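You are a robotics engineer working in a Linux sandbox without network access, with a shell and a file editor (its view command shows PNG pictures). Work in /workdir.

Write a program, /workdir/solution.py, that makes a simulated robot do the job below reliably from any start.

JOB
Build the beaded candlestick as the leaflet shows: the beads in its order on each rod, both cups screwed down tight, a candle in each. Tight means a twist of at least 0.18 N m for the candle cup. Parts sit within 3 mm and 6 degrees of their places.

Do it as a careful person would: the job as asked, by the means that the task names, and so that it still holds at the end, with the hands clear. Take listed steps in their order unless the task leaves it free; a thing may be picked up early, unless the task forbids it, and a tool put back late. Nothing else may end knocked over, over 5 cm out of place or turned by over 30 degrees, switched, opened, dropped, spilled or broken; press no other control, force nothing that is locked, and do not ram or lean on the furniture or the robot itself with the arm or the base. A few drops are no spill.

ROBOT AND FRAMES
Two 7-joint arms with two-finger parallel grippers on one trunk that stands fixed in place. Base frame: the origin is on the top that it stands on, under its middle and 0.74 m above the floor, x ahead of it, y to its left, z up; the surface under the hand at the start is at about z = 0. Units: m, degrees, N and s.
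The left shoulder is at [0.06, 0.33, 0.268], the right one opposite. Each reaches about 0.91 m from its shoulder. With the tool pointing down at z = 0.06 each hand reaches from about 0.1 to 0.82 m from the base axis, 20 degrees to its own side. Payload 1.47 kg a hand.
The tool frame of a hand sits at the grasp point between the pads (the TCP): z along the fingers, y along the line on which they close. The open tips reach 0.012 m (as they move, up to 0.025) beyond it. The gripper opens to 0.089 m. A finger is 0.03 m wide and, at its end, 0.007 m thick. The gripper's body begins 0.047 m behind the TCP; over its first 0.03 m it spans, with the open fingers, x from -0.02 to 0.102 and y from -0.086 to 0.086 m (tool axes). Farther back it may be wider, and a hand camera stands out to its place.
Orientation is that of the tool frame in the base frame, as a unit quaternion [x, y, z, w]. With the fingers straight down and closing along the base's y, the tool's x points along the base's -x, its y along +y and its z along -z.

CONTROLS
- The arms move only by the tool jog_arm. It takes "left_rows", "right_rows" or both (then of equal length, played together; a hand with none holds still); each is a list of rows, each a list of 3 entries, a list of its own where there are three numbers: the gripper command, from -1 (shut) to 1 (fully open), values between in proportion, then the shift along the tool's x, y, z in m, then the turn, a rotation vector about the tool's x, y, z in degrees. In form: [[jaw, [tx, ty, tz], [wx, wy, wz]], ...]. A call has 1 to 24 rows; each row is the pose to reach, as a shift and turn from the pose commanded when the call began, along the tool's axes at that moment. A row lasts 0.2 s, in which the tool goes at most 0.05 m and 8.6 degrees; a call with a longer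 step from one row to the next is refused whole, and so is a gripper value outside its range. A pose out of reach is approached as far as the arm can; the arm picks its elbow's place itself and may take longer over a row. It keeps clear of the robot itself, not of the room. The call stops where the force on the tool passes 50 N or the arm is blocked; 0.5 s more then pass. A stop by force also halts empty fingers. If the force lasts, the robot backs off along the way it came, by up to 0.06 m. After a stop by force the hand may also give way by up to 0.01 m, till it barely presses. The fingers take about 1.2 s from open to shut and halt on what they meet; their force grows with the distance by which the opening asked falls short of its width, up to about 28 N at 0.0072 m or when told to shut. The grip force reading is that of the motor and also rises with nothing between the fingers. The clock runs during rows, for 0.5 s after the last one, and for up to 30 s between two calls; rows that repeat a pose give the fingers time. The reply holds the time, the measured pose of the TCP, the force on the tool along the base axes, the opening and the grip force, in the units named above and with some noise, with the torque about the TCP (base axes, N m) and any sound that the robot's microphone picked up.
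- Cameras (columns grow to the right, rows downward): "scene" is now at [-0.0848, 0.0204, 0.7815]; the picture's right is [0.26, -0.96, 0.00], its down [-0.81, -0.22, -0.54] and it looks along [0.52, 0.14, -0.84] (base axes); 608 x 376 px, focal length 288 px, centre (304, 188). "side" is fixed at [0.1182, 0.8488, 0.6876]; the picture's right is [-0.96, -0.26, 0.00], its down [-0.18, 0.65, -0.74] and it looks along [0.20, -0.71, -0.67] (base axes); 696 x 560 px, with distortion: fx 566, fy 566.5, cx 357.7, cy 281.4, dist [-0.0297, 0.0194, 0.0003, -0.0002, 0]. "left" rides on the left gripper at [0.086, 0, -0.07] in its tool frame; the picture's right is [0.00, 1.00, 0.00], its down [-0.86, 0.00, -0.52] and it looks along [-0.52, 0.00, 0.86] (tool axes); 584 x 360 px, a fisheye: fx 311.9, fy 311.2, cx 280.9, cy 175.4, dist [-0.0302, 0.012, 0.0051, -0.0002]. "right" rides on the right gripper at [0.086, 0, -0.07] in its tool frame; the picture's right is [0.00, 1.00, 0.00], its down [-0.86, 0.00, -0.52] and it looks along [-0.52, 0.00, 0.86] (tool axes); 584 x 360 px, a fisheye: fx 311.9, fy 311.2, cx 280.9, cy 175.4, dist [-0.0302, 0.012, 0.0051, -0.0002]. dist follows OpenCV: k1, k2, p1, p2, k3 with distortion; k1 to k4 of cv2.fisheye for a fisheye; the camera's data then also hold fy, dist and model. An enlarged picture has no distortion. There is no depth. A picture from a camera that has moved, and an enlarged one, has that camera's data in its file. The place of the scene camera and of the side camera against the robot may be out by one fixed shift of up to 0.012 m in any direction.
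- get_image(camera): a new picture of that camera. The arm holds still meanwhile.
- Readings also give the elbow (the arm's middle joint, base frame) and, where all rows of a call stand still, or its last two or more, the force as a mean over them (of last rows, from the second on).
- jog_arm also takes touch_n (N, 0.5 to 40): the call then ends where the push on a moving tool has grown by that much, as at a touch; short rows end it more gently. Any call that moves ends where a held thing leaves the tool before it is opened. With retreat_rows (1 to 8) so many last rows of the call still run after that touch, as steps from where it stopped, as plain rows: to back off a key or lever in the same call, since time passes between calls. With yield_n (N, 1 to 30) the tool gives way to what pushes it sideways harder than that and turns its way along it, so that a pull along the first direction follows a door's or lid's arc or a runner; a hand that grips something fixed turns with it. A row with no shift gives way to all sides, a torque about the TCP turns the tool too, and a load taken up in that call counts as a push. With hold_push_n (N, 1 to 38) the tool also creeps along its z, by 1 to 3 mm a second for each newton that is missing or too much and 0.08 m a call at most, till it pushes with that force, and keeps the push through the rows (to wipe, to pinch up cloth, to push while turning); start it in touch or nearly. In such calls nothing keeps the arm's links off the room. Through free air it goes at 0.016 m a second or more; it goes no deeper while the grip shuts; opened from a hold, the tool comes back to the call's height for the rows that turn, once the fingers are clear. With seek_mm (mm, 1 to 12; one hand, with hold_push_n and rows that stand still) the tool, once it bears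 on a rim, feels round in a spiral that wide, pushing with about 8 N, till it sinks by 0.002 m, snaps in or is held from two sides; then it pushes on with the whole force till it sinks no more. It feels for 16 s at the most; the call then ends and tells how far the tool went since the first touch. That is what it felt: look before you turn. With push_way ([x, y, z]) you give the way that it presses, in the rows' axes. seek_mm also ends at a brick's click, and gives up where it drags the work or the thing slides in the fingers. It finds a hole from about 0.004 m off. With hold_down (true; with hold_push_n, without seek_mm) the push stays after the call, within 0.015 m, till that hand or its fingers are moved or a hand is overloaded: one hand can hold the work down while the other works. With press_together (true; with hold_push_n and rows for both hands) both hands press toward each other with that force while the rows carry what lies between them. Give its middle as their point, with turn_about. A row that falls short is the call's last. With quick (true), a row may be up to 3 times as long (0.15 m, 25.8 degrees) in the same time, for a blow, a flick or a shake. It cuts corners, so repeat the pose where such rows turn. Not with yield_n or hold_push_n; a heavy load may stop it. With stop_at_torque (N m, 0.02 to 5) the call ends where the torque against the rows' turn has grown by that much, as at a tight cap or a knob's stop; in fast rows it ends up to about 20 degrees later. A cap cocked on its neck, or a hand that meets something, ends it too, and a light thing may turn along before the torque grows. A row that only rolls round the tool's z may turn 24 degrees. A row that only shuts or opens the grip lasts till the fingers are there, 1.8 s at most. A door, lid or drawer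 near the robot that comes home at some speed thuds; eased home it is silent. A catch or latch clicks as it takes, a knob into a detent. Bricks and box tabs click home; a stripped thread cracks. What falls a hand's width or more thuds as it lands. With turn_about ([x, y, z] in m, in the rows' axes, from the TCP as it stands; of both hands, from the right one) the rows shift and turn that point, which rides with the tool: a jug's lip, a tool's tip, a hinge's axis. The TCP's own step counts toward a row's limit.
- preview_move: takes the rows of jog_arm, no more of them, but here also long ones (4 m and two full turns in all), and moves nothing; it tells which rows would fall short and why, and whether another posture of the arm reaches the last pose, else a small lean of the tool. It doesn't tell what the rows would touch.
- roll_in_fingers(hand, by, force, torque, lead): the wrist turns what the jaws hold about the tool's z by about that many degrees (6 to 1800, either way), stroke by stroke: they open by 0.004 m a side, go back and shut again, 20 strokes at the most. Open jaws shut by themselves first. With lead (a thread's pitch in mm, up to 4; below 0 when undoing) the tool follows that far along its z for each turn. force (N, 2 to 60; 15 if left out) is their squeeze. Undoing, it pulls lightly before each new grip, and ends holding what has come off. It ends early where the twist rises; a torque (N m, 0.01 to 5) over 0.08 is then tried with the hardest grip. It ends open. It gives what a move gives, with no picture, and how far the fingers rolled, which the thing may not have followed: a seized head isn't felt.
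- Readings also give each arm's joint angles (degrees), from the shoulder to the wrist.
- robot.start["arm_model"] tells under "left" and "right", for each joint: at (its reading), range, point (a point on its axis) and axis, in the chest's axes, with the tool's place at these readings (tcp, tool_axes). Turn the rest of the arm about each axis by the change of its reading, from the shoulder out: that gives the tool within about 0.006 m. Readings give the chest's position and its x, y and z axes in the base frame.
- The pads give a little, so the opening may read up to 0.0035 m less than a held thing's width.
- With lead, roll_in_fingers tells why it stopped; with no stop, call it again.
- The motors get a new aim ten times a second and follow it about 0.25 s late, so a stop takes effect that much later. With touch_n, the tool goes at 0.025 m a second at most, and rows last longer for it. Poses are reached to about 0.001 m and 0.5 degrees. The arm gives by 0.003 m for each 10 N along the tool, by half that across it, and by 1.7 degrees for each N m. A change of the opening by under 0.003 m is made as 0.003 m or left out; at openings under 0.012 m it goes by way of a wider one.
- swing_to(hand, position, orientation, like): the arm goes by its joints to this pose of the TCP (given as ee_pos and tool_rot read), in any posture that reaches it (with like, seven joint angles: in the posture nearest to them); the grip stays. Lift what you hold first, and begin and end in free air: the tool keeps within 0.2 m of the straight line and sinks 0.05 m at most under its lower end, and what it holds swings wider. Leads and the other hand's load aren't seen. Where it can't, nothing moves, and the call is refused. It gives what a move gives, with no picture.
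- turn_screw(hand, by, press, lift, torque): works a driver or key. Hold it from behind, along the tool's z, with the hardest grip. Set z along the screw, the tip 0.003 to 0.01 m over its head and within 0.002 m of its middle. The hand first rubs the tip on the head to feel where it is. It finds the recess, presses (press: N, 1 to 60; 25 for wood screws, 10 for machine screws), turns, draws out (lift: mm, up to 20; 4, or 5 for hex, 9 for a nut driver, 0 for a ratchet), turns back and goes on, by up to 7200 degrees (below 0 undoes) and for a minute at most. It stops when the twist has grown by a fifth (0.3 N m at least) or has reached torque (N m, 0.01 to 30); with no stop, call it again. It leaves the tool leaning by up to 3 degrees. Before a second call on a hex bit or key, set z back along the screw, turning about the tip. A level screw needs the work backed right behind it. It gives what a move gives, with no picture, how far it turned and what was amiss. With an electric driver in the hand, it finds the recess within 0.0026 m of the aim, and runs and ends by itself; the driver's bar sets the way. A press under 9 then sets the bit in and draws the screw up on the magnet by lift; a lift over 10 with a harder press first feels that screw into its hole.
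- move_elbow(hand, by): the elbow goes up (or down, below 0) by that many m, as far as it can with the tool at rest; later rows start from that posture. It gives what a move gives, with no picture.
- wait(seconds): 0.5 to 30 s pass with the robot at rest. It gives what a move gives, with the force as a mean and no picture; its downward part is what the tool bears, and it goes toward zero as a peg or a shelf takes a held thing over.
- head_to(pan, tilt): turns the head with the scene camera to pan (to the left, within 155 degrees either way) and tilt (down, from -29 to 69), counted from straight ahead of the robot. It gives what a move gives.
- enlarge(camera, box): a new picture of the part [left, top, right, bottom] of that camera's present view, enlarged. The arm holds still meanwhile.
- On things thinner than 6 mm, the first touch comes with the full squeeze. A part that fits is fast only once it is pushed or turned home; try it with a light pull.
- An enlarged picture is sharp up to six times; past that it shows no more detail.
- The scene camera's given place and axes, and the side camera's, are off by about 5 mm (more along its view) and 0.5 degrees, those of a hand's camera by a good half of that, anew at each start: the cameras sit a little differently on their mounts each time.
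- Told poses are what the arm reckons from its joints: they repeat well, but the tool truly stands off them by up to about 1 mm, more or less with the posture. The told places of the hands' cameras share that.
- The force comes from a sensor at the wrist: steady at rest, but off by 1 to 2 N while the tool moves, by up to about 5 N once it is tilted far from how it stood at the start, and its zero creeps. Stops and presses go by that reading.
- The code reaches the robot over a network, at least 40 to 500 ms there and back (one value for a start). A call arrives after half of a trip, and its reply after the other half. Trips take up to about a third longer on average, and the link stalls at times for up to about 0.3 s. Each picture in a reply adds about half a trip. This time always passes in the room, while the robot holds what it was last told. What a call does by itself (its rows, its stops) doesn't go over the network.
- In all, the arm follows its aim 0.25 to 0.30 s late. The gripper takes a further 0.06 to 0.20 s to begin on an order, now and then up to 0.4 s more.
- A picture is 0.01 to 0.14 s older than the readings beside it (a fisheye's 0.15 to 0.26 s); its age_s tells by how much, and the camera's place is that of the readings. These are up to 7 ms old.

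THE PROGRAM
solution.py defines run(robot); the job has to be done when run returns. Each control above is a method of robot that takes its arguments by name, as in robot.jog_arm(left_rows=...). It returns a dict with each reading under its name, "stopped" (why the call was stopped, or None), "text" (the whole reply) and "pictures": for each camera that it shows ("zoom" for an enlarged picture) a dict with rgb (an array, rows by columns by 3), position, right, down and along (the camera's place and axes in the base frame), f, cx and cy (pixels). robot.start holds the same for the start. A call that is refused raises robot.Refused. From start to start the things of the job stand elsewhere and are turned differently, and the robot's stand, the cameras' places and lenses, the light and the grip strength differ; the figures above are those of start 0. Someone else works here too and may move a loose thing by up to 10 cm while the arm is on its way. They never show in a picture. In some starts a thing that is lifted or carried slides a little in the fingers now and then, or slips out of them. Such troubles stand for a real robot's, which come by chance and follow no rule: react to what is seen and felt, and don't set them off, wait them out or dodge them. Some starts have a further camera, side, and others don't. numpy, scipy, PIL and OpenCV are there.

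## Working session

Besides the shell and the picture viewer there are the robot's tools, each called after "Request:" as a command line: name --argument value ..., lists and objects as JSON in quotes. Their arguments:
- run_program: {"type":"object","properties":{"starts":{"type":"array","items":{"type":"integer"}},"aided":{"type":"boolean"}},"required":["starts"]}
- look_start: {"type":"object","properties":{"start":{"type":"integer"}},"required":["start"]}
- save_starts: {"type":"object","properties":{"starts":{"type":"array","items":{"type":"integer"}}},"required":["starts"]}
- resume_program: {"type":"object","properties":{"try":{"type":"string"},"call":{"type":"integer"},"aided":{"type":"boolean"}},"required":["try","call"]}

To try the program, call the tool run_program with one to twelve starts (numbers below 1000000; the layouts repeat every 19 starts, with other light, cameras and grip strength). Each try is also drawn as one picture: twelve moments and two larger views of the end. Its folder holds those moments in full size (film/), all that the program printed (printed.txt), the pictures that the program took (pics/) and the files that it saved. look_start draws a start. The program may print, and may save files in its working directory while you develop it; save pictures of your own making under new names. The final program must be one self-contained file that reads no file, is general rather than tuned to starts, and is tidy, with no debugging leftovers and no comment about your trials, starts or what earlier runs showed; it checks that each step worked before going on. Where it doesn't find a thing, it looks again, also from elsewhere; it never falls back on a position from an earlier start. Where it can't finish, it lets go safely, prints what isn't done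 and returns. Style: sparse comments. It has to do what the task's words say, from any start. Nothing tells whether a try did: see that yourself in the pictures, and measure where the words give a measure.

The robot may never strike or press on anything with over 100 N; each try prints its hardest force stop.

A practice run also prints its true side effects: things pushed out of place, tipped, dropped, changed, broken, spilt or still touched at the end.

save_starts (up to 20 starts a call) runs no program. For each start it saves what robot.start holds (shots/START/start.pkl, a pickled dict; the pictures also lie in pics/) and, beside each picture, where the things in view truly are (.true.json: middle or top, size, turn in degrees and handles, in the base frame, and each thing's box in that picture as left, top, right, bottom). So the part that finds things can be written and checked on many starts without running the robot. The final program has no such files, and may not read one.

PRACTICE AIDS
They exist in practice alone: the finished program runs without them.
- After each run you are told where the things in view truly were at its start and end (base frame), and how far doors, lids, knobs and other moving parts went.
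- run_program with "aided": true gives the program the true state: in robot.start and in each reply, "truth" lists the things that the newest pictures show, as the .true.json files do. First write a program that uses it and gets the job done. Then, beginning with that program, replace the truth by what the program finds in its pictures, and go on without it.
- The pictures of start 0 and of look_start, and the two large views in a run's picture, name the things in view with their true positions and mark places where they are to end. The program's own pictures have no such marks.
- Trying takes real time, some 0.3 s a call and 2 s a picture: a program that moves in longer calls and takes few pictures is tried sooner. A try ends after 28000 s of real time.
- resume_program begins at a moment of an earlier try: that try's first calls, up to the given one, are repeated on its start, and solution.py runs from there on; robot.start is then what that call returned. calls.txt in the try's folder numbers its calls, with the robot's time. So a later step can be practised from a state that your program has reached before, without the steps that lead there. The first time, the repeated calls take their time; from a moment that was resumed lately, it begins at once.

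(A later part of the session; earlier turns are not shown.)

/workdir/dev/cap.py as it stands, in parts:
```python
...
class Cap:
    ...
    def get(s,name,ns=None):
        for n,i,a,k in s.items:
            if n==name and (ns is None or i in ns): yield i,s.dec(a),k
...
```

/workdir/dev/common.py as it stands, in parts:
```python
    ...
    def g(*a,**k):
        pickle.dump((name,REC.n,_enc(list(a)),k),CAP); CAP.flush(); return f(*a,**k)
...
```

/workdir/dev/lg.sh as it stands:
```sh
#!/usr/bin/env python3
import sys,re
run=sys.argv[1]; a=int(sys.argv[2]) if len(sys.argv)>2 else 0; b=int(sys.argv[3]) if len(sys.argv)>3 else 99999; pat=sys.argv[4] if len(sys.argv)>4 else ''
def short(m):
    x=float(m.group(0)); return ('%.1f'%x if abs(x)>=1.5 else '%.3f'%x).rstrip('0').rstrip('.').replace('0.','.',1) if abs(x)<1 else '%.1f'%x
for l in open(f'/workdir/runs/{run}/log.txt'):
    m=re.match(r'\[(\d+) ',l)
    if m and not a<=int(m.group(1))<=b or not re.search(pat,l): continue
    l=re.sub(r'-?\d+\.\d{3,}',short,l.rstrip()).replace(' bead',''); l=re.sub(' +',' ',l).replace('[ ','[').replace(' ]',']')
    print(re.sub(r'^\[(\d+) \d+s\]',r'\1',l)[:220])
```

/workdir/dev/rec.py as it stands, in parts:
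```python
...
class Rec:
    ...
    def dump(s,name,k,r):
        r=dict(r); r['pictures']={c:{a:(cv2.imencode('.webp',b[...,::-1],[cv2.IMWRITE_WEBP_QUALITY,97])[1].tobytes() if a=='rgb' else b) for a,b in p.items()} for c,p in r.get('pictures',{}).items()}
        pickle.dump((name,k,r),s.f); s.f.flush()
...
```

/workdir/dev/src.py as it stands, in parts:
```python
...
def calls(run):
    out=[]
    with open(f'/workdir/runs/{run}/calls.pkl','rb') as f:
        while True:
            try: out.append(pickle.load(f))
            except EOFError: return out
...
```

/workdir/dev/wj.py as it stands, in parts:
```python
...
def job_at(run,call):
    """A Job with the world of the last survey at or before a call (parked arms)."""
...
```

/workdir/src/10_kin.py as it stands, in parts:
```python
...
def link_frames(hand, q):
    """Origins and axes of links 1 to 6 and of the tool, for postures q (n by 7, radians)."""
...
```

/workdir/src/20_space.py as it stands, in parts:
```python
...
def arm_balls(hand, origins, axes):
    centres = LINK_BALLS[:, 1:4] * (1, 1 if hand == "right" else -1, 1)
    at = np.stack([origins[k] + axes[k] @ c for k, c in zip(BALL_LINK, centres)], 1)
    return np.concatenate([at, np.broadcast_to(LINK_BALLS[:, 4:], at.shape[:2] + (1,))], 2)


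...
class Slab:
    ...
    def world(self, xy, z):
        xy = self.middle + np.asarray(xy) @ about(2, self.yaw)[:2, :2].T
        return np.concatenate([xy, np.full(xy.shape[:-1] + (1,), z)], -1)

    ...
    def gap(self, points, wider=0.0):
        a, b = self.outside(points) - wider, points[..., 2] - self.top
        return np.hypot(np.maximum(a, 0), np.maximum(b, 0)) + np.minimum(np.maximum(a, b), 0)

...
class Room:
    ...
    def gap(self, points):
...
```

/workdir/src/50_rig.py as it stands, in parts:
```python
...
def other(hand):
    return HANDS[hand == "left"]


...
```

Request:
run_program --starts '[24,32,33,19,20,21,22,23,35]' --aided true

```text
start 24: the program ran to its end; ended at 2739 s after 906 calls; force stops 0; side effects: none; picture: runs/030_start24/film.png
truly, at the start (base frame, m): candlestick base middle [0.245, 0.08, 0.086], turned 161.0 degrees; spacer bead middle [0.141, 0.278, 0.01], turned 73.0 degrees; round bead middle [0.161, -0.087, 0.021], turned -46.0 degrees; disc bead middle [0.243, 0.354, 0.015], turned -64.0 degrees; barrel bead middle [0.145, -0.136, 0.023], turned -38.0 degrees; disc bead middle [0.298, 0.517, 0.011], turned 93.0 degrees; round bead middle [0.253, -0.268, 0.021], turned -67.0 degrees; small bead middle [0.293, 0.389, 0.019], turned 106.0 degrees; spacer bead middle [0.332, 0.001, 0.006], turned -70.0 degrees; drip dish middle [0.187, 0.468, 0.014], turned -90.0 degrees; beeswax candle middle [0.192, 0.302, 0.047], turned -26.0 degrees; spacer bead middle [0.139, 0.403, 0.01], turned -76.0 degrees; barrel bead middle [0.147, -0.026, 0.023], turned 93.0 degrees; disc bead middle [0.322, 0.346, 0.015], turned -29.0 degrees; small bead middle [0.164, 0.22, 0.01], turned 8.0 degrees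; round bead middle [0.232, 0.229, 0.012], turned 167.0 degrees
truly, at the end (base frame, m): candlestick base middle [0.246, 0.083, 0.086], turned 160.0 degrees; spacer bead middle [0.293, 0.066, 0.154], turned -140.0 degrees; round bead middle [0.293, 0.065, 0.041], turned 73.0 degrees; disc bead middle [0.293, 0.066, 0.099], turned -96.0 degrees; barrel bead middle [0.293, 0.066, 0.079], turned -15.0 degrees; disc bead middle [0.199, 0.1, 0.063], turned -178.0 degrees; round bead middle [0.293, 0.066, 0.117], turned -50.0 degrees; small bead middle [0.2, 0.101, 0.078], turned 72.0 degrees; spacer bead middle [0.293, 0.065, 0.023], turned -53.0 degrees; drip dish middle [0.199, 0.1, 0.129], turned 160.0 degrees; beeswax candle middle [0.293, 0.066, 0.216], turned 17.0 degrees; spacer bead middle [0.199, 0.101, 0.118], turned -161.0 degrees; barrel bead middle [0.2, 0.101, 0.043], turned 39.0 degrees; disc bead middle [0.293, 0.066, 0.059], turned -57.0 degrees; small bead middle [0.293, 0.066, 0.138], turned -31.0 degrees; round bead middle [0.199, 0.1, 0.1], turned 136.0 degrees
tall rod: done
short rod: done
calls 906 t 2739.2 real 2425

start 32: the program ran to its end; ended at 2864 s after 1193 calls; force stops 0; side effects: none; picture: runs/030_start32/film.png
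truly, at the start (base frame, m): candlestick base middle [0.216, 0.163, 0.086], turned -57.0 degrees; spacer bead middle [0.26, 0.459, 0.015], turned 116.0 degrees; round bead middle [0.205, -0.091, 0.021], turned -158.0 degrees; disc bead middle [0.397, 0.43, 0.011], turned 122.0 degrees; barrel bead middle [0.306, -0.065, 0.023], turned -106.0 degrees; disc bead middle [0.189, 0.378, 0.012], turned 109.0 degrees; round bead middle [0.415, -0.106, 0.013], turned 84.0 degrees; small bead middle [0.351, 0.369, 0.019], turned -156.0 degrees; spacer bead middle [0.385, -0.06, 0.015], turned 166.0 degrees; drip dish middle [0.203, 0.534, 0.014], turned 70.0 degrees; beeswax candle middle [0.348, 0.461, 0.047], turned 175.0 degrees; spacer bead middle [0.333, 0.271, 0.006], turned -86.0 degrees; barrel bead middle [0.254, -0.072, 0.023], turned -126.0 degrees; disc bead middle [0.295, 0.387, 0.015], turned -90.0 degrees; small bead middle [0.326, 0.133, 0.01], turned -84.0 degrees; round bead middle [0.211, 0.274, 0.013], turned 2.0 degrees
truly, at the end (base frame, m): candlestick base middle [0.215, 0.168, 0.086], turned -57.0 degrees; spacer bead middle [0.188, 0.21, 0.023], turned 34.0 degrees; round bead middle [0.188, 0.21, 0.041], turned 104.0 degrees; disc bead middle [0.188, 0.21, 0.099], turned -29.0 degrees; barrel bead middle [0.242, 0.126, 0.043], turned -24.0 degrees; disc bead middle [0.188, 0.209, 0.059], turned -115.0 degrees; round bead middle [0.189, 0.21, 0.116], turned -82.0 degrees; small bead middle [0.188, 0.21, 0.138], turned 126.0 degrees; spacer bead middle [0.242, 0.125, 0.118], turned 164.0 degrees; drip dish middle [0.242, 0.126, 0.129], turned -55.0 degrees; beeswax candle middle [0.348, 0.461, 0.047], turned 175.0 degrees; spacer bead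 middle [0.242, 0.126, 0.023], turned -118.0 degrees; barrel bead middle [0.188, 0.21, 0.079], turned 14.0 degrees; disc bead middle [0.242, 0.125, 0.063], turned -170.0 degrees; small bead middle [0.242, 0.126, 0.078], turned -88.0 degrees; round bead middle [0.242, 0.126, 0.1], turned -155.0 degrees
Stopped: no clear line for the hand
tall rod: not done: tightening the cup, candle
short rod: not done: candle
calls 1193 t 2864.3 real 2281

start 33: the program ran to its end; ended at 2064 s after 712 calls; force stops 0; side effects: none; picture: runs/030_start33/film.png
truly, at the start (base frame, m): candlestick base middle [0.216, 0.155, 0.086], turned 121.0 degrees; spacer bead middle [0.264, 0.383, 0.015], turned 76.0 degrees; round bead middle [0.285, -0.027, 0.021], turned -45.0 degrees; disc bead middle [0.347, 0.468, 0.015], turned 125.0 degrees; barrel bead middle [0.206, -0.051, 0.023], turned 43.0 degrees; disc bead middle [0.31, 0.401, 0.015], turned -176.0 degrees; round bead middle [0.337, -0.258, 0.013], turned 4.0 degrees; small bead middle [0.348, 0.307, 0.019], turned 101.0 degrees; spacer bead middle [0.367, -0.054, 0.015], turned -37.0 degrees; drip dish middle [0.2, 0.568, 0.011], turned -164.0 degrees; beeswax candle middle [0.357, 0.55, 0.047], turned 176.0 degrees; spacer bead middle [0.42, 0.545, 0.006], turned -27.0 degrees; barrel bead middle [0.275, -0.098, 0.023], turned 7.0 degrees; disc bead middle [0.364, 0.364, 0.015], turned -146.0 degrees; small bead middle [0.15, 0.308, 0.011], turned 108.0 degrees; round bead middle [0.26, 0.284, 0.012], turned -48.0 degrees
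truly, at the end (base frame, m): candlestick base middle [0.219, 0.163, 0.086], turned 118.0 degrees; spacer bead middle [0.242, 0.119, 0.154], turned 13.0 degrees; round bead middle [0.242, 0.118, 0.041], turned -109.0 degrees; disc bead middle [0.242, 0.119, 0.059], turned 58.0 degrees; barrel bead middle [0.242, 0.118, 0.079], turned 40.0 degrees; disc bead middle [0.195, 0.207, 0.063], turned 122.0 degrees; round bead middle [0.195, 0.206, 0.1], turned -19.0 degrees; small bead middle [0.195, 0.207, 0.078], turned -11.0 degrees; spacer bead middle [0.195, 0.207, 0.023], turned 122.0 degrees; drip dish middle [0.196, 0.206, 0.129], turned 165.0 degrees; beeswax candle middle [0.195, 0.207, 0.18], turned 141.0 degrees; spacer bead middle [0.195, 0.206, 0.118], turned -101.0 degrees; barrel bead middle [0.195, 0.207, 0.043], turned 5.0 degrees; disc bead middle [0.242, 0.118, 0.099], turned 148.0 degrees; small bead middle [0.242, 0.119, 0.138], turned -75.0 degrees; round bead middle [0.242, 0.119, 0.117], turned -100.0 degrees
tall rod: done
short rod: done
calls 712 t 2063.4 real 2245

start 19: the program ran to its end; ended at 2157 s after 714 calls; force stops 0; side effects: none; picture: runs/030_start19/film.png
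truly, at the start (base frame, m): candlestick base middle [0.345, 0.081, 0.086], turned -11.0 degrees; spacer bead middle [0.335, 0.394, 0.015], turned -90.0 degrees; round bead middle [0.31, -0.084, 0.021], turned 176.0 degrees; disc bead middle [0.282, 0.374, 0.006], turned -123.0 degrees; barrel bead middle [0.308, -0.03, 0.023], turned -108.0 degrees; disc bead middle [0.47, 0.341, 0.015], turned 117.0 degrees; round bead middle [0.438, -0.062, 0.021], turned 83.0 degrees; small bead middle [0.455, 0.28, 0.019], turned -90.0 degrees; spacer bead middle [0.418, -0.193, 0.015], turned -84.0 degrees; drip dish middle [0.324, 0.508, 0.014], turned -54.0 degrees; beeswax candle middle [0.471, 0.442, 0.047], turned -79.0 degrees; spacer bead middle [0.324, 0.32, 0.015], turned 2.0 degrees; barrel bead middle [0.367, -0.11, 0.023], turned 93.0 degrees; disc bead middle [0.437, 0.396, 0.015], turned 20.0 degrees; small bead middle [0.352, 0.218, 0.01], turned 21.0 degrees; round bead middle [0.428, 0.182, 0.012], turned 80.0 degrees
truly, at the end (base frame, m): candlestick base middle [0.352, 0.084, 0.086], turned -13.0 degrees; spacer bead middle [0.4, 0.072, 0.023], turned -155.0 degrees; round bead middle [0.303, 0.095, 0.117], turned -175.0 degrees; disc bead middle [0.303, 0.095, 0.099], turned 158.0 degrees; barrel bead middle [0.304, 0.095, 0.079], turned -116.0 degrees; disc bead middle [0.303, 0.096, 0.059], turned 70.0 degrees; round bead middle [0.401, 0.072, 0.1], turned 117.0 degrees; small bead middle [0.4, 0.073, 0.078], turned -148.0 degrees; spacer bead middle [0.303, 0.096, 0.023], turned -73.0 degrees; drip dish middle [0.401, 0.072, 0.129], turned -120.0 degrees; beeswax candle middle [0.303, 0.096, 0.216], turned -138.0 degrees; spacer bead middle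 [0.303, 0.095, 0.154], turned -28.0 degrees; barrel bead middle [0.401, 0.072, 0.043], turned 113.0 degrees; disc bead middle [0.401, 0.072, 0.063], turned -43.0 degrees; small bead middle [0.304, 0.095, 0.138], turned -18.0 degrees; round bead middle [0.304, 0.096, 0.041], turned 58.0 degrees
tall rod: done
short rod: done
calls 714 t 2156.5 real 2142

start 20: the program ran to its end; ended at 2502 s after 802 calls; force stops 0; side effects: none; picture: runs/030_start20/film.png
truly, at the start (base frame, m): candlestick base middle [0.222, 0.148, 0.086], turned 121.0 degrees; spacer bead middle [0.313, 0.569, 0.009], turned 31.0 degrees; round bead middle [0.205, 0.004, 0.021], turned 123.0 degrees; disc bead middle [0.387, 0.464, 0.015], turned 115.0 degrees; barrel bead middle [0.18, -0.099, 0.011], turned -100.0 degrees; disc bead middle [0.283, 0.424, 0.015], turned 57.0 degrees; round bead middle [0.441, -0.087, 0.012], turned 167.0 degrees; small bead middle [0.357, 0.614, 0.011], turned -172.0 degrees; spacer bead middle [0.336, -0.022, 0.015], turned 140.0 degrees; drip dish middle [0.237, 0.566, 0.011], turned -74.0 degrees; beeswax candle middle [0.205, 0.437, 0.047], turned 4.0 degrees; spacer bead middle [0.344, 0.454, 0.015], turned -114.0 degrees; barrel bead middle [0.295, -0.057, 0.023], turned -90.0 degrees; disc bead middle [0.193, 0.312, 0.011], turned 157.0 degrees; small bead middle [0.334, 0.241, 0.01], turned -79.0 degrees; round bead middle [0.271, 0.282, 0.012], turned 87.0 degrees
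truly, at the end (base frame, m): candlestick base middle [0.226, 0.147, 0.086], turned 118.0 degrees; spacer bead middle [0.25, 0.103, 0.023], turned -35.0 degrees; round bead middle [0.203, 0.19, 0.1], turned -167.0 degrees; disc bead middle [0.203, 0.191, 0.063], turned 48.0 degrees; barrel bead middle [0.25, 0.103, 0.079], turned -18.0 degrees; disc bead middle [0.249, 0.103, 0.059], turned -18.0 degrees; round bead middle [0.25, 0.102, 0.041], turned -137.0 degrees; small bead middle [0.203, 0.191, 0.078], turned -78.0 degrees; spacer bead middle [0.202, 0.191, 0.023], turned 163.0 degrees; drip dish middle [0.25, 0.102, 0.165], turned -141.0 degrees; beeswax candle middle [0.203, 0.191, 0.18], turned -89.0 degrees; spacer bead middle [0.25, 0.102, 0.154], turned 154.0 degrees; barrel bead middle [0.203, 0.191, 0.043], turned -138.0 degrees; disc bead middle [0.25, 0.103, 0.099], turned 72.0 degrees; small bead middle [0.25, 0.102, 0.138], turned -96.0 degrees; round bead middle [0.249, 0.103, 0.117], turned 38.0 degrees
tall rod: done
short rod: done
calls 802 t 2502.0 real 2331

start 21: the program ran to its end; ended at 1497 s after 652 calls; force stops 0; side effects: none; picture: runs/030_start21/film.png
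truly, at the start (base frame, m): candlestick base middle [0.222, 0.17, 0.086], turned 172.0 degrees; spacer bead middle [0.247, 0.462, 0.015], turned -17.0 degrees; round bead middle [0.235, 0.02, 0.021], turned 176.0 degrees; disc bead middle [0.312, 0.53, 0.015], turned -149.0 degrees; barrel bead middle [0.225, -0.083, 0.023], turned 12.0 degrees; disc bead middle [0.351, 0.371, 0.015], turned 167.0 degrees; round bead middle [0.372, -0.137, 0.021], turned 43.0 degrees; small bead middle [0.355, 0.482, 0.019], turned 8.0 degrees; spacer bead middle [0.321, -0.228, 0.015], turned -155.0 degrees; drip dish middle [0.224, 0.541, 0.014], turned -57.0 degrees; beeswax candle middle [0.202, 0.415, 0.047], turned -85.0 degrees; spacer bead middle [0.371, 0.302, 0.015], turned 96.0 degrees; barrel bead middle [0.224, -0.029, 0.023], turned 53.0 degrees; disc bead middle [0.296, 0.443, 0.015], turned -126.0 degrees; small bead middle [0.316, 0.268, 0.01], turned -40.0 degrees; round bead middle [0.295, 0.33, 0.021], turned -90.0 degrees
truly, at the end (base frame, m): candlestick base middle [0.222, 0.17, 0.086], turned 172.0 degrees; spacer bead middle [0.247, 0.462, 0.015], turned -17.0 degrees; round bead middle [0.235, 0.02, 0.021], turned 176.0 degrees; disc bead middle [0.312, 0.53, 0.015], turned -149.0 degrees; barrel bead middle [0.225, -0.083, 0.023], turned 12.0 degrees; disc bead middle [0.351, 0.371, 0.015], turned 168.0 degrees; round bead middle [0.372, -0.137, 0.021], turned 43.0 degrees; small bead middle [0.355, 0.482, 0.019], turned 8.0 degrees; spacer bead middle [0.272, 0.164, 0.023], turned -109.0 degrees; drip dish middle [0.224, 0.541, 0.014], turned -57.0 degrees; beeswax candle middle [0.202, 0.415, 0.047], turned -85.0 degrees; spacer bead middle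 [0.371, 0.302, 0.015], turned 96.0 degrees; barrel bead middle [0.224, -0.029, 0.023], turned 53.0 degrees; disc bead middle [0.296, 0.443, 0.015], turned -126.0 degrees; small bead middle [0.316, 0.268, 0.01], turned -40.0 degrees; round bead middle [0.295, 0.33, 0.021], turned -90.0 degrees
Stopped: the swing went astray: None
tall rod: not done: round bead, disc bead, barrel bead, disc bead, round bead, small bead, spacer bead, dish, cup, candle
short rod: not done: spacer bead, barrel bead, disc bead, small bead, round bead, spacer bead, dish, cup, candle
calls 652 t 1497.0 real 1259

start 22: the program ran to its end; ended at 2020 s after 686 calls; force stops 0; side effects: none; picture: runs/030_start22/film.png
truly, at the start (base frame, m): candlestick base middle [0.347, 0.151, 0.086], turned 145.0 degrees; spacer bead middle [0.449, 0.464, 0.01], turned -80.0 degrees; round bead middle [0.213, -0.029, 0.012], turned 125.0 degrees; disc bead middle [0.405, 0.394, 0.015], turned -90.0 degrees; barrel bead middle [0.287, -0.122, 0.023], turned 124.0 degrees; disc bead middle [0.293, 0.298, 0.015], turned -54.0 degrees; round bead middle [0.426, -0.11, 0.021], turned -139.0 degrees; small bead middle [0.423, 0.352, 0.019], turned -141.0 degrees; spacer bead middle [0.224, -0.187, 0.006], turned 23.0 degrees; drip dish middle [0.287, 0.468, 0.014], turned -90.0 degrees; beeswax candle middle [0.411, 0.468, 0.047], turned -90.0 degrees; spacer bead middle [0.296, 0.35, 0.015], turned 29.0 degrees; barrel bead middle [0.375, -0.125, 0.023], turned 168.0 degrees; disc bead middle [0.335, 0.382, 0.015], turned -177.0 degrees; small bead middle [0.213, 0.278, 0.01], turned -127.0 degrees; round bead middle [0.375, 0.284, 0.021], turned -69.0 degrees
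truly, at the end (base frame, m): candlestick base middle [0.347, 0.156, 0.086], turned 144.0 degrees; spacer bead middle [0.388, 0.128, 0.023], turned 176.0 degrees; round bead middle [0.388, 0.128, 0.041], turned 32.0 degrees; disc bead middle [0.387, 0.128, 0.059], turned -169.0 degrees; barrel bead middle [0.388, 0.128, 0.079], turned 141.0 degrees; disc bead middle [0.387, 0.128, 0.099], turned -88.0 degrees; round bead middle [0.306, 0.186, 0.1], turned -132.0 degrees; small bead middle [0.306, 0.186, 0.078], turned -173.0 degrees; spacer bead middle [0.306, 0.186, 0.118], turned 64.0 degrees; drip dish middle [0.306, 0.186, 0.129], turned -136.0 degrees; beeswax candle middle [0.388, 0.128, 0.216], turned -158.0 degrees; spacer bead middle [0.387, 0.128, 0.154], turned 4.0 degrees; barrel bead middle [0.307, 0.186, 0.043], turned -163.0 degrees; disc bead middle [0.307, 0.185, 0.063], turned 165.0 degrees; small bead middle [0.387, 0.127, 0.138], turned -52.0 degrees; round bead middle [0.387, 0.128, 0.117], turned -50.0 degrees
tall rod: done
short rod: done
calls 686 t 2019.7 real 2028

start 23: the program ran to its end; ended at 2248 s after 841 calls; force stops 0; side effects: none; picture: runs/030_start23/film.png
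truly, at the start (base frame, m): candlestick base middle [0.217, 0.111, 0.086], turned 62.0 degrees; spacer bead middle [0.288, 0.352, 0.015], turned 168.0 degrees; round bead middle [0.25, -0.106, 0.021], turned -68.0 degrees; disc bead middle [0.191, 0.253, 0.01], turned 124.0 degrees; barrel bead middle [0.232, -0.159, 0.023], turned -94.0 degrees; disc bead middle [0.194, 0.327, 0.012], turned -115.0 degrees; round bead middle [0.363, -0.143, 0.021], turned 8.0 degrees; small bead middle [0.322, 0.472, 0.019], turned -40.0 degrees; spacer bead middle [0.368, -0.197, 0.015], turned -66.0 degrees; drip dish middle [0.208, 0.475, 0.014], turned 147.0 degrees; beeswax candle middle [0.162, 0.443, 0.01], turned -94.0 degrees; spacer bead middle [0.358, 0.264, 0.015], turned -111.0 degrees; barrel bead middle [0.254, -0.059, 0.023], turned 178.0 degrees; disc bead middle [0.341, 0.332, 0.015], turned -82.0 degrees; small bead middle [0.235, 0.28, 0.019], turned -90.0 degrees; round bead middle [0.29, 0.191, 0.013], turned 177.0 degrees
truly, at the end (base frame, m): candlestick base middle [0.217, 0.11, 0.086], turned 62.0 degrees; spacer bead middle [0.193, 0.066, 0.023], turned 99.0 degrees; round bead middle [0.24, 0.154, 0.1], turned -85.0 degrees; disc bead middle [0.193, 0.066, 0.059], turned 132.0 degrees; barrel bead middle [0.24, 0.153, 0.043], turned 23.0 degrees; disc bead middle [0.192, 0.066, 0.099], turned -170.0 degrees; round bead middle [0.193, 0.065, 0.041], turned -61.0 degrees; small bead middle [0.24, 0.154, 0.078], turned -125.0 degrees; spacer bead middle [0.241, 0.153, 0.023], turned -53.0 degrees; drip dish middle [0.193, 0.065, 0.165], turned 65.0 degrees; beeswax candle middle [0.193, 0.065, 0.216], turned -15.0 degrees; spacer bead middle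 [0.193, 0.065, 0.154], turned -155.0 degrees; barrel bead middle [0.193, 0.065, 0.079], turned -139.0 degrees; disc bead middle [0.24, 0.154, 0.063], turned -117.0 degrees; small bead middle [0.192, 0.066, 0.138], turned -73.0 degrees; round bead middle [0.192, 0.065, 0.117], turned 27.0 degrees
tall rod: done
short rod: done
calls 841 t 2247.9 real 2321

start 35: the program ran to its end; ended at 2195 s after 740 calls; force stops 0; side effects: none; picture: runs/030_start35/film.png
truly, at the start (base frame, m): candlestick base middle [0.181, 0.145, 0.086], turned 2.0 degrees; spacer bead middle [0.222, 0.514, 0.015], turned -6.0 degrees; round bead middle [0.164, -0.031, 0.021], turned 139.0 degrees; disc bead middle [0.292, 0.566, 0.011], turned -179.0 degrees; barrel bead middle [0.192, -0.09, 0.023], turned -134.0 degrees; disc bead middle [0.198, 0.404, 0.015], turned 46.0 degrees; round bead middle [0.388, -0.139, 0.012], turned 20.0 degrees; small bead middle [0.285, 0.357, 0.019], turned 165.0 degrees; spacer bead middle [0.305, 0.0, 0.015], turned -90.0 degrees; drip dish middle [0.158, 0.525, 0.014], turned -144.0 degrees; beeswax candle middle [0.244, 0.611, 0.011], turned -180.0 degrees; spacer bead middle [0.175, 0.353, 0.015], turned 140.0 degrees; barrel bead middle [0.153, 0.014, 0.023], turned 85.0 degrees; disc bead middle [0.319, 0.476, 0.015], turned 115.0 degrees; small bead middle [0.206, 0.309, 0.019], turned 179.0 degrees; round bead middle [0.245, 0.33, 0.021], turned -90.0 degrees
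truly, at the end (base frame, m): candlestick base middle [0.183, 0.154, 0.086], turned 0.0 degrees; spacer bead middle [0.133, 0.154, 0.154], turned -72.0 degrees; round bead middle [0.133, 0.154, 0.117], turned 131.0 degrees; disc bead middle [0.133, 0.154, 0.059], turned -110.0 degrees; barrel bead middle [0.233, 0.154, 0.043], turned -164.0 degrees; disc bead middle [0.133, 0.154, 0.099], turned 16.0 degrees; round bead middle [0.134, 0.154, 0.041], turned 48.0 degrees; small bead middle [0.233, 0.154, 0.078], turned 110.0 degrees; spacer bead middle [0.233, 0.154, 0.023], turned -69.0 degrees; drip dish middle [0.234, 0.153, 0.129], turned 89.0 degrees; beeswax candle middle [0.133, 0.154, 0.216], turned 148.0 degrees; spacer bead middle [0.134, 0.154, 0.023], turned 52.0 degrees; barrel bead middle [0.134, 0.154, 0.079], turned 144.0 degrees; disc bead middle [0.233, 0.154, 0.063], turned 16.0 degrees; small bead middle [0.134, 0.154, 0.138], turned -180.0 degrees; round bead middle [0.233, 0.153, 0.1], turned -94.0 degrees
tall rod: done
short rod: done
calls 740 t 2194.8 real 2146
```

```bash
cd /workdir && dev/lg.sh 030_start21 0 330 | head -70; echo; dev/lg.sh 030_start32 0 9999 'TROUBLE|screw|cup|survey|REFUSED|TEXT' | head -60
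```

```text
60 survey tips [array([.271, .161, .172]), array([.172, .174, .136])] 20 weak [('round', [.296, .329, .021], 0.39), ('small', [.355, .482, .018], 0.37)]
60 grasp spacer right at [.289 -.039 .018] [-.284 .284 .916] cost 1.43 z [-.199 .198 -.96] True
67 seen spacer [.288 -.039 .015] [0. 0. 1.] d [-1.1 .234 -3.3] edges 0.74 colour 0.94
67 TROUBLE the spacer lies otherwise than it seemed
68 grasp spacer left at [.371 .301 .015] [0. 0. 1.] cost 1.89 z [0. .342 -.94] True
78 seen spacer [.371 .303 .015] [0. 0. 1.] d [-.325 2.5 -.168] edges 0.63 colour 0.95
80 down [.613 -.113 2.7] [0. -0.3 0.3] hold [.008 0. .018] [.342 0. -.94]
80 TROUBLE the fingers didn't get round the spacer
81 grasp spacer right at [.322 -.226 .015] [0. 0. 1.] cost 2.25 z [0. 0.5 -.866] True
90 seen spacer [.322 -.229 .015] [0. 0. 1.] d [-.286 -2.7 -.424] edges 0.72 colour 0.90
92 down [-.181 .022 1.7] [-0.1 -0.1 0.6] hold [.004 0. .02] [0.5 0. -.866]
93 grip .018 [0.2 -0.4 0.7]
97 held across 0.6 along -0.0 turn 0 0.56 vs 0.56
97 aim hold [3.7 .105 21.6] [.507 -.001 -.862] 0.56 mouth [.272 .163 .173] [.628 1.9 .83] 0.74
99 held across 0.8 along -0.0 turn 0 0.56 vs 0.56
99 aim hold [3.7 .158 21.7] [.504 -.004 -.864] 0.56 mouth [.272 .163 .172] [.45 1.9 -.47] 0.70
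102 enter False [-.05 .868 8.3] [-0.2 0. 0.1]
103 lower False [.45 .568 115.1] [-0.1 -0.1 0.2] fall .04
107 confirm [1.5 .362 -.665] 0.55 0.81
107 grasp spacer right at [.289 -.039 .015] [0. 0. 1.] cost 1.61 z [0. 0. -1.] True
114 seen spacer [.288 -.039 .015] [0. 0. 1.] d [-1.4 -.013 -.091] edges 0.77 colour 0.92
116 down [.289 .157 .093] [0. 0.1 0.5] hold [-.004 0. .02] [0. 0. -1.]
117 grip 0.0 [0.1 0.1 0.4]
118 TROUBLE the fingers missed the spacer
163 survey tips [array([.272, .163 , .172]), array([.173 , .176, .136])] 19 weak [('cup', [.304, .378, .023], 0.38), ('small', [.316, .269, 0.01], 0.36), ('spacer', [.247, .461, .015], 0.34), ('disc', [.295, .443, .015],
163 grasp spacer right at [.349 -.032 .015] [0. 0. 1.] cost 1.89 z [0. 0. -1.] True
171 seen spacer [.349 -.029 .015] [0. 0. 1.] d [-.071 3.3 -.352] edges 0.77 colour 0.92
173 down [-.053 .027 .153] [-0.2 0.2 0.2] hold [0. 0. .02] [0. 0. -1.]
174 grip .018 [-0.2 0.1 0.2]
178 held across 0.4 along -0.0 turn 0 0.56 vs 0.56
178 aim hold [.158 .091 19.9] [-.005 .005 -1.] 0.56 mouth [.172 .177 .137] [-.948 .982 .571] 0.69
180 held across 0.4 along 0.0 turn 0 0.72 vs 0.72
180 aim hold [.164 -.045 19.9] [-.002 -.002 -1.] 0.72 mouth [.172 .177 .136] [-.963 .973 .422] 0.78
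181 TROUBLE the spacer can't be lowered as it is held
182 TROUBLE the spacer can't go on as it is held
231 survey tips [array([.272, .162, .172]), array([.173, .174, .136])] 19 weak [('round', [.236, 0.02, .021], 0.39), ('small', [.355, .482, .018], 0.36), ('small', [.315, .266, 0.01], 0.35)]
231 grasp spacer left at [.372 .301 .016] [-.215 -.158 .964] cost 1.69 z [-.129 .117 -.985] True
238 seen spacer [.372 .303 .013] [0. 0. 1.] d [-.198 1.7 -2.8] edges 0.68 colour 0.95
240 TROUBLE no clear line for the hand
241 grasp spacer right at [.36 .099 .006] [0. 0. 1.] cost 1.89 z [0. 0. -1.] True
250 seen spacer [.36 .1 .006] [0. 0. 1.] d [.692 1.8 -.089] edges 0.79 colour 0.95
252 down [.9 .365 .191] [-0.4 0.2 0.5] hold [0. 0. .02] [0. 0. -1.]
253 grip .018 [-0.3 0.3 0.9]
257 held across 0.3 along -0.0 turn 1 0.51 vs 0.51
257 aim hold [1.1 .166 20.2] [-.006 .007 -1.] 0.51 mouth [.172 .177 .137] [-.661 2.5 .499] 0.61
259 held across 0.4 along 0.0 turn 0 0.71 vs 0.71
259 aim hold [1.1 -.033 20.2] [-0. .005 -1.] 0.71 mouth [.172 .177 .136] [-.639 2.5 .355] 0.73
260 TROUBLE the spacer can't be lowered as it is held
261 TROUBLE the spacer can't go on as it is held
308 survey tips [array([.272, .163, .172]), array([.173 , .176, .136])] 19 weak [('disc', [.296, .443, .015], 0.33), ('small', [.355, .485, .018], 0.32)]
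308 grasp spacer right at [.36 0.1 .006] [0. 0. 1.] cost 1.89 z [0. 0. -1.] True
318 seen spacer [.361 .101 .006] [0. 0. 1.] d [1.2 .65 -.248] edges 0.78 colour 0.95
320 down [.434 -.745 0.45] [-0.2 0.3 0.3] hold [0. 0. .02] [0. 0. -1.]
321 grip .019 [-0.2 0.3 0.3]
325 held across 0.4 along 0.0 turn 1 0.58 vs 0.58
325 aim hold [.72 .007 20.2] [-.007 .005 -1.] 0.58 mouth [.172 .177 .137] [-1.0 .631 .592] 0.68
327 held across 0.4 along 0.0 turn 0 0.67 vs 0.67
327 aim hold [.729 .006 20.2] [-.003 .001 -1.] 0.67 mouth [.172 .177 .136] [-1.1 .716 .121] 0.74
328 TROUBLE the spacer can't be lowered as it is held
329 TROUBLE the spacer can't go on as it is held

58 survey tips [array([.188, .207, .172]), array([.243 , .123, .136])] 20 weak [('small', [.325, .135, 0.01], 0.3)]
120 REFUSED swing_to it found no way there; nothing moved
226 TROUBLE the barrel isn't where it was
267 survey tips [array([.188, .204, .172]), array([.243 , .12, .136])] 14 weak [('round', [.211, .275, .012], 0.4), ('small', [0.35, 0.37, .018], 0.38)]
280 REFUSED swing_to it found no way there; nothing moved
354 TROUBLE the round lies otherwise than it seemed
365 TROUBLE the round lies otherwise than it seemed
376 TROUBLE the round lies otherwise than it seemed
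419 survey tips [array([.189, .207, .172]), array([.243, .123, .136])] 11 weak []
427 TROUBLE the round lies otherwise than it seemed
459 TROUBLE the round lies otherwise than it seemed
577 TROUBLE the spacer can't be lowered as it is held
592 TROUBLE the spacer can't be lowered as it is held
592 TROUBLE the spacer can't go on as it is held
638 survey tips [array([.188, .205, .172]), array([.242, .121, .136])] 6 weak []
658 TROUBLE the spacer can't be lowered as it is held
672 grasp cup right at [.297 -.208 .026] [-.993 -.112 -.035] cost 1.30 z [.004 .261 -.965] True
679 seen cup [.298 -.208 .023] [-.993 -.116 .001] d [.475 .291 -3.5] edges 0.75 colour 0.89
697 screw left [47.4 -40.2 1.2 148.4 .797 71.9 -12.] press [.283 .092 .034] [-.44 .679 -.588] [-32.3 15.4 57.9 133.7 49.4 58.6 -42.]
707 cup [-.027 .725 -.56] 0.73
716 cup again [-.037 -.162 .109] 0.69
753 grasp cup left at [.32 .545 .022] [.898 .44 .003] cost 2.17 z [.117 -.231 -.966] True
760 seen cup [.319 .546 .022] [.904 .428 .003] d [-.795 1.4 -.117] edges 0.74 colour 0.87
777 screw right [70.4 15.2 7.3 89.0 -2.0 75.9 -12.] press [.174 .161 .041] [.808 .031 -.588] [99.7 -26.1 40.6 161.0 -19.8 80.8 -36.]
787 cup [.443 .422 .406] 0.77
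789 TROUBLE no clear line for the hand
789 screw right [70.3 15.3 7.5 88.9 -2.0 75.9 -12.] press [.175 .161 .041] [.809 .026 -.588] [100.7 -26.3 40.1 161.3 -19.8 80.8 -36.]
795 cup [.059 -.372 -.405] 0.77
797 TROUBLE no clear line for the hand
797 screw right [70.2 15.3 7.6 89.0 -2.1 75.9 -12.] press [.175 .161 .041] [.809 .027 -.588] [100.4 -26.3 40.2 161.2 -19.9 80.8 -36.]
803 cup [-.035 -.028 -.382] 0.81
805 TROUBLE no clear line for the hand
850 survey tips [array([.188, .207 , .172]), array([.242, .123, .136])] 2 weak []
850 screw right [69.5 14.8 8.2 89.6 -2.2 75.7 -12.] press [.175 .159 .041] [.808 .039 -.588] [98.3 -25.6 41.2 160.6 -20.1 80.6 -36.]
857 cup [-.373 2.1 -.673] 0.80
859 TROUBLE no clear line for the hand
859 screw right [70.2 15.2 7.5 89.0 -2.0 75.9 -12.] press [.175 .161 .041] [.808 .032 -.588] [99.6 -26.1 40.6 161.0 -19.9 80.7 -36.]
865 cup [.036 .262 -.4] 0.80
867 TROUBLE no clear line for the hand
867 screw right [70.3 15.3 7.5 89.0 -2.0 75.9 -12.] press [.175 .161 .041] [.808 .031 -.588] [99.9 -26.1 40.5 161.1 -19.9 80.8 -36.]
873 cup [-.15 .282 .274] 0.81
875 TROUBLE no clear line for the hand
914 survey tips [array([.189, .21, .172]), array([.242 , .125, .136])] 2 weak []
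914 screw right [70.0 15.4 7.8 88.9 -2.1 75.9 -12.] press [.175 .162 .041] [.808 .031 -.588] [100.1 -26.3 40.4 161.2 -19.7 80.9 -36.]
921 cup [-.664 -.382 -.536] 0.77
923 TROUBLE no clear line for the hand
923 screw right [70.2 15.2 7.5 89.02 -2.0 75.9 -12.] press [.175 .162 .041] [.808 .037 -.588] [98.9 -26.0 41.1 160.8 -19.7 80.8 -36.]
929 cup [.304 -.206 -.677] 0.81
931 TROUBLE no clear line for the hand
931 screw right [70.0 15.2 7.7 89.1 -2.1 75.9 -12.] press [.175 .162 .041] [.808 .036 -.588] [99.2 -26.0 40.9 160.9 -19.7 80.8 -36.]
937 cup [-.352 .283 -.52] 0.81
939 TROUBLE no clear line for the hand
981 survey tips [array([.242, .127, .172]), array([.189, .212 , .136])] 2 weak []
981 screw left [47.9 -41.5 .099 143.2 .067 78.3 -12.] press [.282 .098 .034] [-.432 .684 -.588] [24.5 8.4 -.554 133.0 60.3 67.3 -48.]
987 cup [7.7 -7.7 3.2] 0.24
987 TROUBLE the cup isn't where it was
1027 survey tips [array([.189, .209, .172]), array([.242, .124, .136])] 2 weak []
1027 screw right [69.9 15.3 7.8 89.0 -2.1 75.9 -12.] press [.175 .162 .041] [.808 .031 -.588] [100.0 -26.2 40.5 161.1 -19.7 80.8 -36.]
1035 cup [-.575 -.026 -.831] 0.78
1037 TROUBLE no clear line for the hand
```

```bash
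cd /workdir && for s in 24 33 19 20 22 23 35; do echo "== $s"; dev/lg.sh 030_start$s 0 9999 'TROUBLE|REFUSED|TEXT|pull|twist|shift' | cut -c1-150; done
```

```text
== 24
73 TROUBLE the spacer lies otherwise than it seemed
98 TEXT heard: thud
146 TEXT the right forearm leant on something, up to 54 N
146 TROUBLE the swing went astray: stopped (right hand): the arm was blocked (forearm on something outside); the commanded pose is now the measured on
147 TEXT the right forearm leant on something, up to 8 N
365 TROUBLE the spacer lies otherwise than it seemed
451 REFUSED swing_to it found no way there; nothing moved
458 TROUBLE a candle was moved to get at it
509 TROUBLE the fingers didn't get round the spacer
516 shift [.305 .281 .009] None [0.3 1.3 -0.4]
517 TROUBLE a board was moved to get at a part
578 TROUBLE a spacer was moved to get at it
689 stopped roll_in_fingers the twist at the wrist rose to the torque asked for
689 rolled 207.0 2197.0 the twist at the wrist rose to the torque asked for [.199 .101 .171] [-0.9 -1.2 16.]
692 twist [0. 0.21 0.31]
745 TROUBLE a cup was moved to get at it
842 stopped roll_in_fingers the twist at the wrist rose to the torque asked for
842 rolled 232.0 2182.0 the twist at the wrist rose to the torque asked for [.292 .066 .204] [-0.5 3.2 14.9]
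844 twist [0. 0.36]
== 33
127 REFUSED swing_to it found no way there; nothing moved
300 TROUBLE the round lies otherwise than it seemed
402 TROUBLE a small was moved to get at it
566 stopped roll_in_fingers the twist at the wrist rose to the torque asked for
566 rolled 242.0 2172.0 the twist at the wrist rose to the torque asked for [.195 .204 .171] [-0.7 0.2 14.5]
569 twist [0. 0.22 0.31]
647 stopped roll_in_fingers the twist at the wrist rose to the torque asked for
647 rolled 132.0 2142.0 the twist at the wrist rose to the torque asked for [.243 .118 .204] [0.5 0.2 15.9]
652 twist [0. 0.14 0.12 0.16 0.3]
== 19
77 TEXT heard: thud
361 TROUBLE the arm can't bring the spacer down
478 pull 6.7
501 stopped roll_in_fingers the twist at the wrist rose to the torque asked for
501 rolled 231.0 2191.0 the twist at the wrist rose to the torque asked for [.4 .072 .173] [-0.4 0.3 14.2]
505 twist [0. 0.21 0.27 0.33]
555 TROUBLE a cup was moved to get at it
641 stopped roll_in_fingers the twist at the wrist rose to the torque asked for
641 rolled 142.0 2172.0 the twist at the wrist rose to the torque asked for [.302 .096 .206] [-0.7 1.8 15.6]
649 twist [0. 0.26 0.25 0.26 0.27 0.28 0.26 0.3]
== 20
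296 REFUSED swing_to it found no way there; nothing moved
298 REFUSED swing_to it found no way there; nothing moved
452 TROUBLE the fingers missed the spacer
584 twist [0. 0.17 0.1 0.14 0.13 0.15 0.11 0.14 0.1 0.14 0.06 0.11 0.09 0.13 0.09 0.1 0.1 0.09]
586 stopped roll_in_fingers the twist at the wrist rose to the torque asked for
586 rolled 10.0 2160.0 the twist at the wrist rose to the torque asked for [.2 .192 .172] [-1.2 0.1 14.5]
592 twist [0. 0.24 0.23 0.15 0.25 0.31]
644 TROUBLE a cup was moved to get at it
732 stopped roll_in_fingers the twist at the wrist rose to the torque asked for
732 rolled 258.0 2198.0 the twist at the wrist rose to the torque asked for [.25 .103 .206] [-2.1 0.1 16.5]
737 twist [0. 0.19 0.17 0.23 0.31]
784 REFUSED swing_to it found no way there; nothing moved
== 22
234 TROUBLE the small isn't where it was
528 twist [0. 0.16 0.18 0.17 0.18 0.17 0.19 0.16 0.16 0.18 0.15 0.17 0.15 0.13 0.15 0.16 0.15 0.13]
530 stopped roll_in_fingers the twist at the wrist rose to the torque asked for
530 rolled 1.0 2151.0 the twist at the wrist rose to the torque asked for [.305 .185 .172] [0.3 -1. 14.7]
537 twist [0. 0.24 0.23 0.25 0.26 0.29 0.31]
614 stopped roll_in_fingers the twist at the wrist rose to the torque asked for
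614 rolled 233.0 2193.0 the twist at the wrist rose to the torque asked for [.389 .127 .207] [-0.5 -1.6 15.9]
620 twist [0. 0.19 0.25 0.29 0.27 0.33]
== 23
135 REFUSED swing_to it found no way there; nothing moved
319 TROUBLE the round isn't where it was
495 TROUBLE the spacer isn't where it was
611 stopped roll_in_fingers the twist at the wrist rose to the torque asked for
611 rolled 132.0 2162.0 the twist at the wrist rose to the torque asked for [.241 .154 .166] [-0.6 2.8 14.]
615 twist [0. 0.14 0.21 0.3]
699 stopped roll_in_fingers the twist at the wrist rose to the torque asked for
699 rolled 232.0 2212.0 the twist at the wrist rose to the torque asked for [.193 .066 .205] [-2.2 0.7 13.5]
707 twist [0. 0.28 0.24 0.25 0.28 0.28 0.24 0.33]
727 TROUBLE the swing went astray: None
764 TROUBLE a candle was moved to get at it
812 TROUBLE the candle lies otherwise than it seemed
== 35
102 TROUBLE the fingers missed the spacer
427 TEXT the right forearm leant on something, up to 29 N
427 TROUBLE the swing went astray: stopped (right hand): the arm was blocked; the commanded pose is now the measured one
428 TEXT the right forearm leant on something, up to 13 N
429 TEXT the right forearm leant on something, up to 9 N
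464 REFUSED swing_to it found no way there; nothing moved
466 REFUSED swing_to it found no way there; nothing moved
554 TEXT the right forearm leant on something, up to 47 N
554 TROUBLE the swing went astray: stopped (right hand): the arm was blocked; the commanded pose is now the measured one
575 stopped roll_in_fingers the twist at the wrist rose to the torque asked for
575 rolled 131.0 2141.0 the twist at the wrist rose to the torque asked for [.232 .151 .17] [-0.8 2.1 14.8]
578 twist [0. 0.2 0.33]
639 TROUBLE the cup can't be lowered as it is held
674 stopped roll_in_fingers the twist at the wrist rose to the torque asked for
674 rolled 131.0 2171.0 the twist at the wrist rose to the torque asked for [.134 .153 .206] [-2.1 0.7 14.1]
676 twist [0. 0.34]
```

```bash
cd /workdir/dev && export OMP_NUM_THREADS=1 OPENBLAS_NUM_THREADS=1 && cat wj.py && cat > t52.py <<'E'
from wj import *
run=sys.argv[1]; cs=calls(run)
for c in map(int,sys.argv[2:]):
    j=job_at(run,c); room=j.world.room
    print('room',room.side_wall,room.back_wall)
    prev=next(r for n,k,r in cs[c-1::-1] if 'left_ee_pos' in r)
    n,k,r=cs[c]; h=k.get('hand','right')
    print(c,n,r.get('stopped'), r['text'].split('\n')[:2])
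    for name,q in(('from',prev[h+'_joint angles']),('like',k.get('like')),('got',r[h+'_joint angles'])):
        if q is None: continue
        o,a=link_frames(h,np.radians(q)); b=arm_balls(h,o,a)[0]; g=room.gap(b[:,:3])-b[:,3]; i=g.argmin()
        print(name,np.round(q),'elbow',o[2][0].round(3),'tcp',o[6][0].round(3),'gap %.3f ball %d'%(g[i],i),b[i].round(3))
    a,b=np.radians(prev[h+'_joint angles']),np.radians(k['like'])
    q=np.linspace(a,b,11); o,ax=link_frames(h,q); bl=arm_balls(h,o,ax); print('planned gaps',(room.gap(bl[...,:3])-bl[...,3]).min(1).round(3))
    print('share',((np.radians(r[h+'_joint angles'])-a)/(b-a)).round(2))
E
python3 t52.py 030_start24 146; python3 t52.py 030_start35 427 554
```

```text
from cap import *
class Fake: Refused=Exception
def job_at(run,call):
    """A Job with the world of the last survey at or before a call (parked arms)."""
    c=Cap(run); f=Fake(); f.start=c.C[0][2]; j=Job(f)
    n,i,a,k=[it for it in c.items if it[0]=='world' and it[1]<=call][-1]; room,boards,tips,parts=c.dec(a)
    rd=[it for it in c.items if it[0]=='read' and it[1]==i][-1][2]
    w=j.world=World(room); w.boards,w.parts=boards,parts; w.stand.tips=tips; w.stand.stacks=tuple(c.dec(rd[3])); w.stand.tight=rd[4]
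    def swing(hand,q): j.rig.state={**j.rig.state,hand+'_joint angles':np.degrees(q)}
    j.swing=swing
    for h in('right','left'): j.park(h)
    return j
def set_state(j,run,call):
    C=calls(run); j.rig.state=next(c[2] for c in C[call::-1] if 'left_ee_pos' in c[2]); j.rig.aim={h:j.rig.pose(h) for h in HANDS}
def terms(self,q,boxes):
    origins, axes = link_frames(self.hand, q); balls = arm_balls(self.hand, origins, axes)
    moving, far = balls[:, BALL_LINK >= 1], balls[:, BALL_LINK >= 3]
    d=dict(room=(self.room.gap(moving[..., :3])-moving[...,3]).min(1)-.01,table=(moving[..., 2]-0.04-moving[..., 3]).min(1)-0.01,foreign=ball_gaps(moving, self.foreign) - 0.01,robot=ball_gaps(far, self.robot),tall=ball_gaps(far, self.tall) - 0.015,
      fold=ball_gaps(balls[:, BALL_LINK >= 4], balls[:, BALL_LINK <= 1]),hand=boxes_to_balls(origins[6], axes[6], boxes, balls[:, BALL_LINK <= 3]) - 0.01)
    return {k:round(1000*float(v[0])) for k,v in d.items() if v[0]<0.03}
class Free:
    def __init__(s,h): s.hand=h
    def arm_gap(s,q,b): return np.ones(len(q))
room -0.5250000000000001 0.5980000000000001
146 swing_to stopped (right hand): the arm was blocked (forearm on something outside); the commanded pose is now the measured one ['t: 362.6', 'left_ee_pos: [0.2004, 0.4195, 0.4205]']
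from [ 42.  -6. -13. 116.  26.  95. -88.] elbow [ 0.082 -0.326  0.565] tcp [ 0.305 -0.066  0.291] gap 0.037 ball 15 [ 0.279 -0.216  0.564  0.044]
like [ 75.  30. -11.  81. -17. 115.  87.] elbow [ 0.12  -0.15   0.497] tcp [0.31  0.018 0.242] gap 0.089 ball 14 [0.198 0.02  0.511 0.046]
got [ 56. -34. -17. 147.  17.  51. -51.] elbow [ 0.004 -0.441  0.539] tcp [ 0.305 -0.053  0.265] gap 0.001 ball 10 [ 0.036 -0.478  0.53   0.046]
planned gaps [0.037 0.035 0.031 0.029 0.034 0.04  0.048 0.056 0.066 0.077 0.089]
share [ 0.42 -0.78 -1.77 -0.88  0.2  -2.22  0.21]
room -0.4810000000000001 0.5960000000000001
427 swing_to stopped (right hand): the arm was blocked; the commanded pose is now the measured one ['t: 1093.6', 'left_ee_pos: [0.1998, 0.4201, 0.4197]']
from [   3.  -48.    3.  123.    2.  105. -115.] elbow [-0.124 -0.336  0.502] tcp [ 0.26 -0.3   0.42] gap 0.025 ball 20 [ 0.26  -0.299  0.679  0.046]
like [ 18. -51.  40. 137. -55. 149. -88.] elbow [-0.144 -0.362  0.483] tcp [ 0.086 -0.353  0.526] gap 0.042 ball 10 [-0.113 -0.393  0.508  0.046]
got [ 23. -44.  14. 128. -23. 135. -90.] elbow [-0.101 -0.384  0.513] tcp [ 0.152 -0.345  0.419] gap 0.009 ball 10 [-0.074 -0.426  0.521  0.046]
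planned gaps [0.025 0.026 0.031 0.038 0.045 0.045 0.044 0.044 0.043 0.043 0.042]
share [ 1.3  -1.33  0.3   0.34  0.43  0.68  0.91]
room -0.4810000000000001 0.5960000000000001
554 swing_to stopped (right hand): the arm was blocked; the commanded pose is now the measured one ['t: 1426.2', 'left_ee_pos: [0.2301, 0.1453, 0.2247]']
from [   3.  -48.    2.  123.    2.  105. -115.] elbow [-0.125 -0.336  0.501] tcp [ 0.26  -0.301  0.42 ] gap 0.025 ball 20 [ 0.26  -0.301  0.679  0.046]
like [ 39. -35.  10. 113.  60.  93. -42.] elbow [-0.043 -0.4    0.538] tcp [0.074 0.046 0.548] gap 0.001 ball 10 [-0.006 -0.434  0.543  0.046]
got [ 19. -40.  10. 116.  37. 100. -73.] elbow [-0.084 -0.371  0.525] tcp [ 0.201 -0.059  0.473] gap 0.020 ball 11 [-0.051 -0.415  0.575  0.046]
planned gaps [0.025 0.022 0.02  0.018 0.013 0.009 0.006 0.003 0.001 0.001 0.001]
share [0.46 0.6  0.97 0.69 0.6  0.46 0.57]
```

```bash
cd /workdir/dev && export OMP_NUM_THREADS=1 OPENBLAS_NUM_THREADS=1 && cat > t53.py <<'E'
from wj import *
import os
rows=[]
for run in sorted(os.listdir('/workdir/runs')):
    if run[:3] not in sys.argv[1:] or not os.path.exists(f'/workdir/runs/{run}/calls.pkl'): continue
    prev=None
    for i,(n,k,r) in enumerate(calls(run)):
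        if n=='swing_to':
            h=k['hand']; ok='left_ee_pos' in r
            rows.append(dict(run=run,i=i,h=h,a=np.array(prev[h+'_joint angles']),like=np.array(k['like']),got=np.array(r[h+'_joint angles']) if ok else None,
               oth=np.array(prev[other(h)+'_joint angles']),w=prev[h+'_gripper_width'],t=r.get('t'),t0=prev['t'],text=r.get('text',r.get('refused')),stopped=r.get('stopped'),direct=last=='swing_to'))
        if 'left_ee_pos' in r: prev=r
        last=n
pickle.dump(rows,open('/tmp/sw.pkl','wb'))
print(len(rows)); print(rows[50]['text'])
E
python3 t53.py 021 026 028 030
```

```text
6833
t: 671.3
left_ee_pos: [0.3868, 0.0668, 0.2223]
left_tool_rot: [0.794, 0.347, 0.457, -0.2]
left_contact_force: [-0.5, 0.6, 0.4]
left_wrist_torque: [-0.11, -0.03, -0.12]
left_gripper_width: 0.0276
left_finger_force: 27.8
left_joint angles: [107.0, 8.5, -42.6, 124.0, -49.1, 82.5, 132.4]
left_elbow: [0.07, 0.2411, 0.5521]
right_ee_pos: [0.2601, -0.4201, 0.4198]
right_tool_rot: [0.488, 0.846, -0.11, 0.187]
right_contact_force: [-0.3, -0.4, 0.0]
right_wrist_torque: [0.05, -0.04, 0.04]
right_gripper_width: 0.0889
right_finger_force: 0.0
right_joint angles: [5.1, -61.4, -1.4, 134.6, -23.8, 94.9, -120.3]
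right_elbow: [-0.171, -0.3522, 0.4551]
chest position: [0.0001, 0.0001, 0.2681]
chest axes: [[1.0, 0.0, 0.0], [0.0, 1.0, 0.0], [0.0, 0.0, 1.0]]
head pan, tilt: [8.0, 60.0]
```

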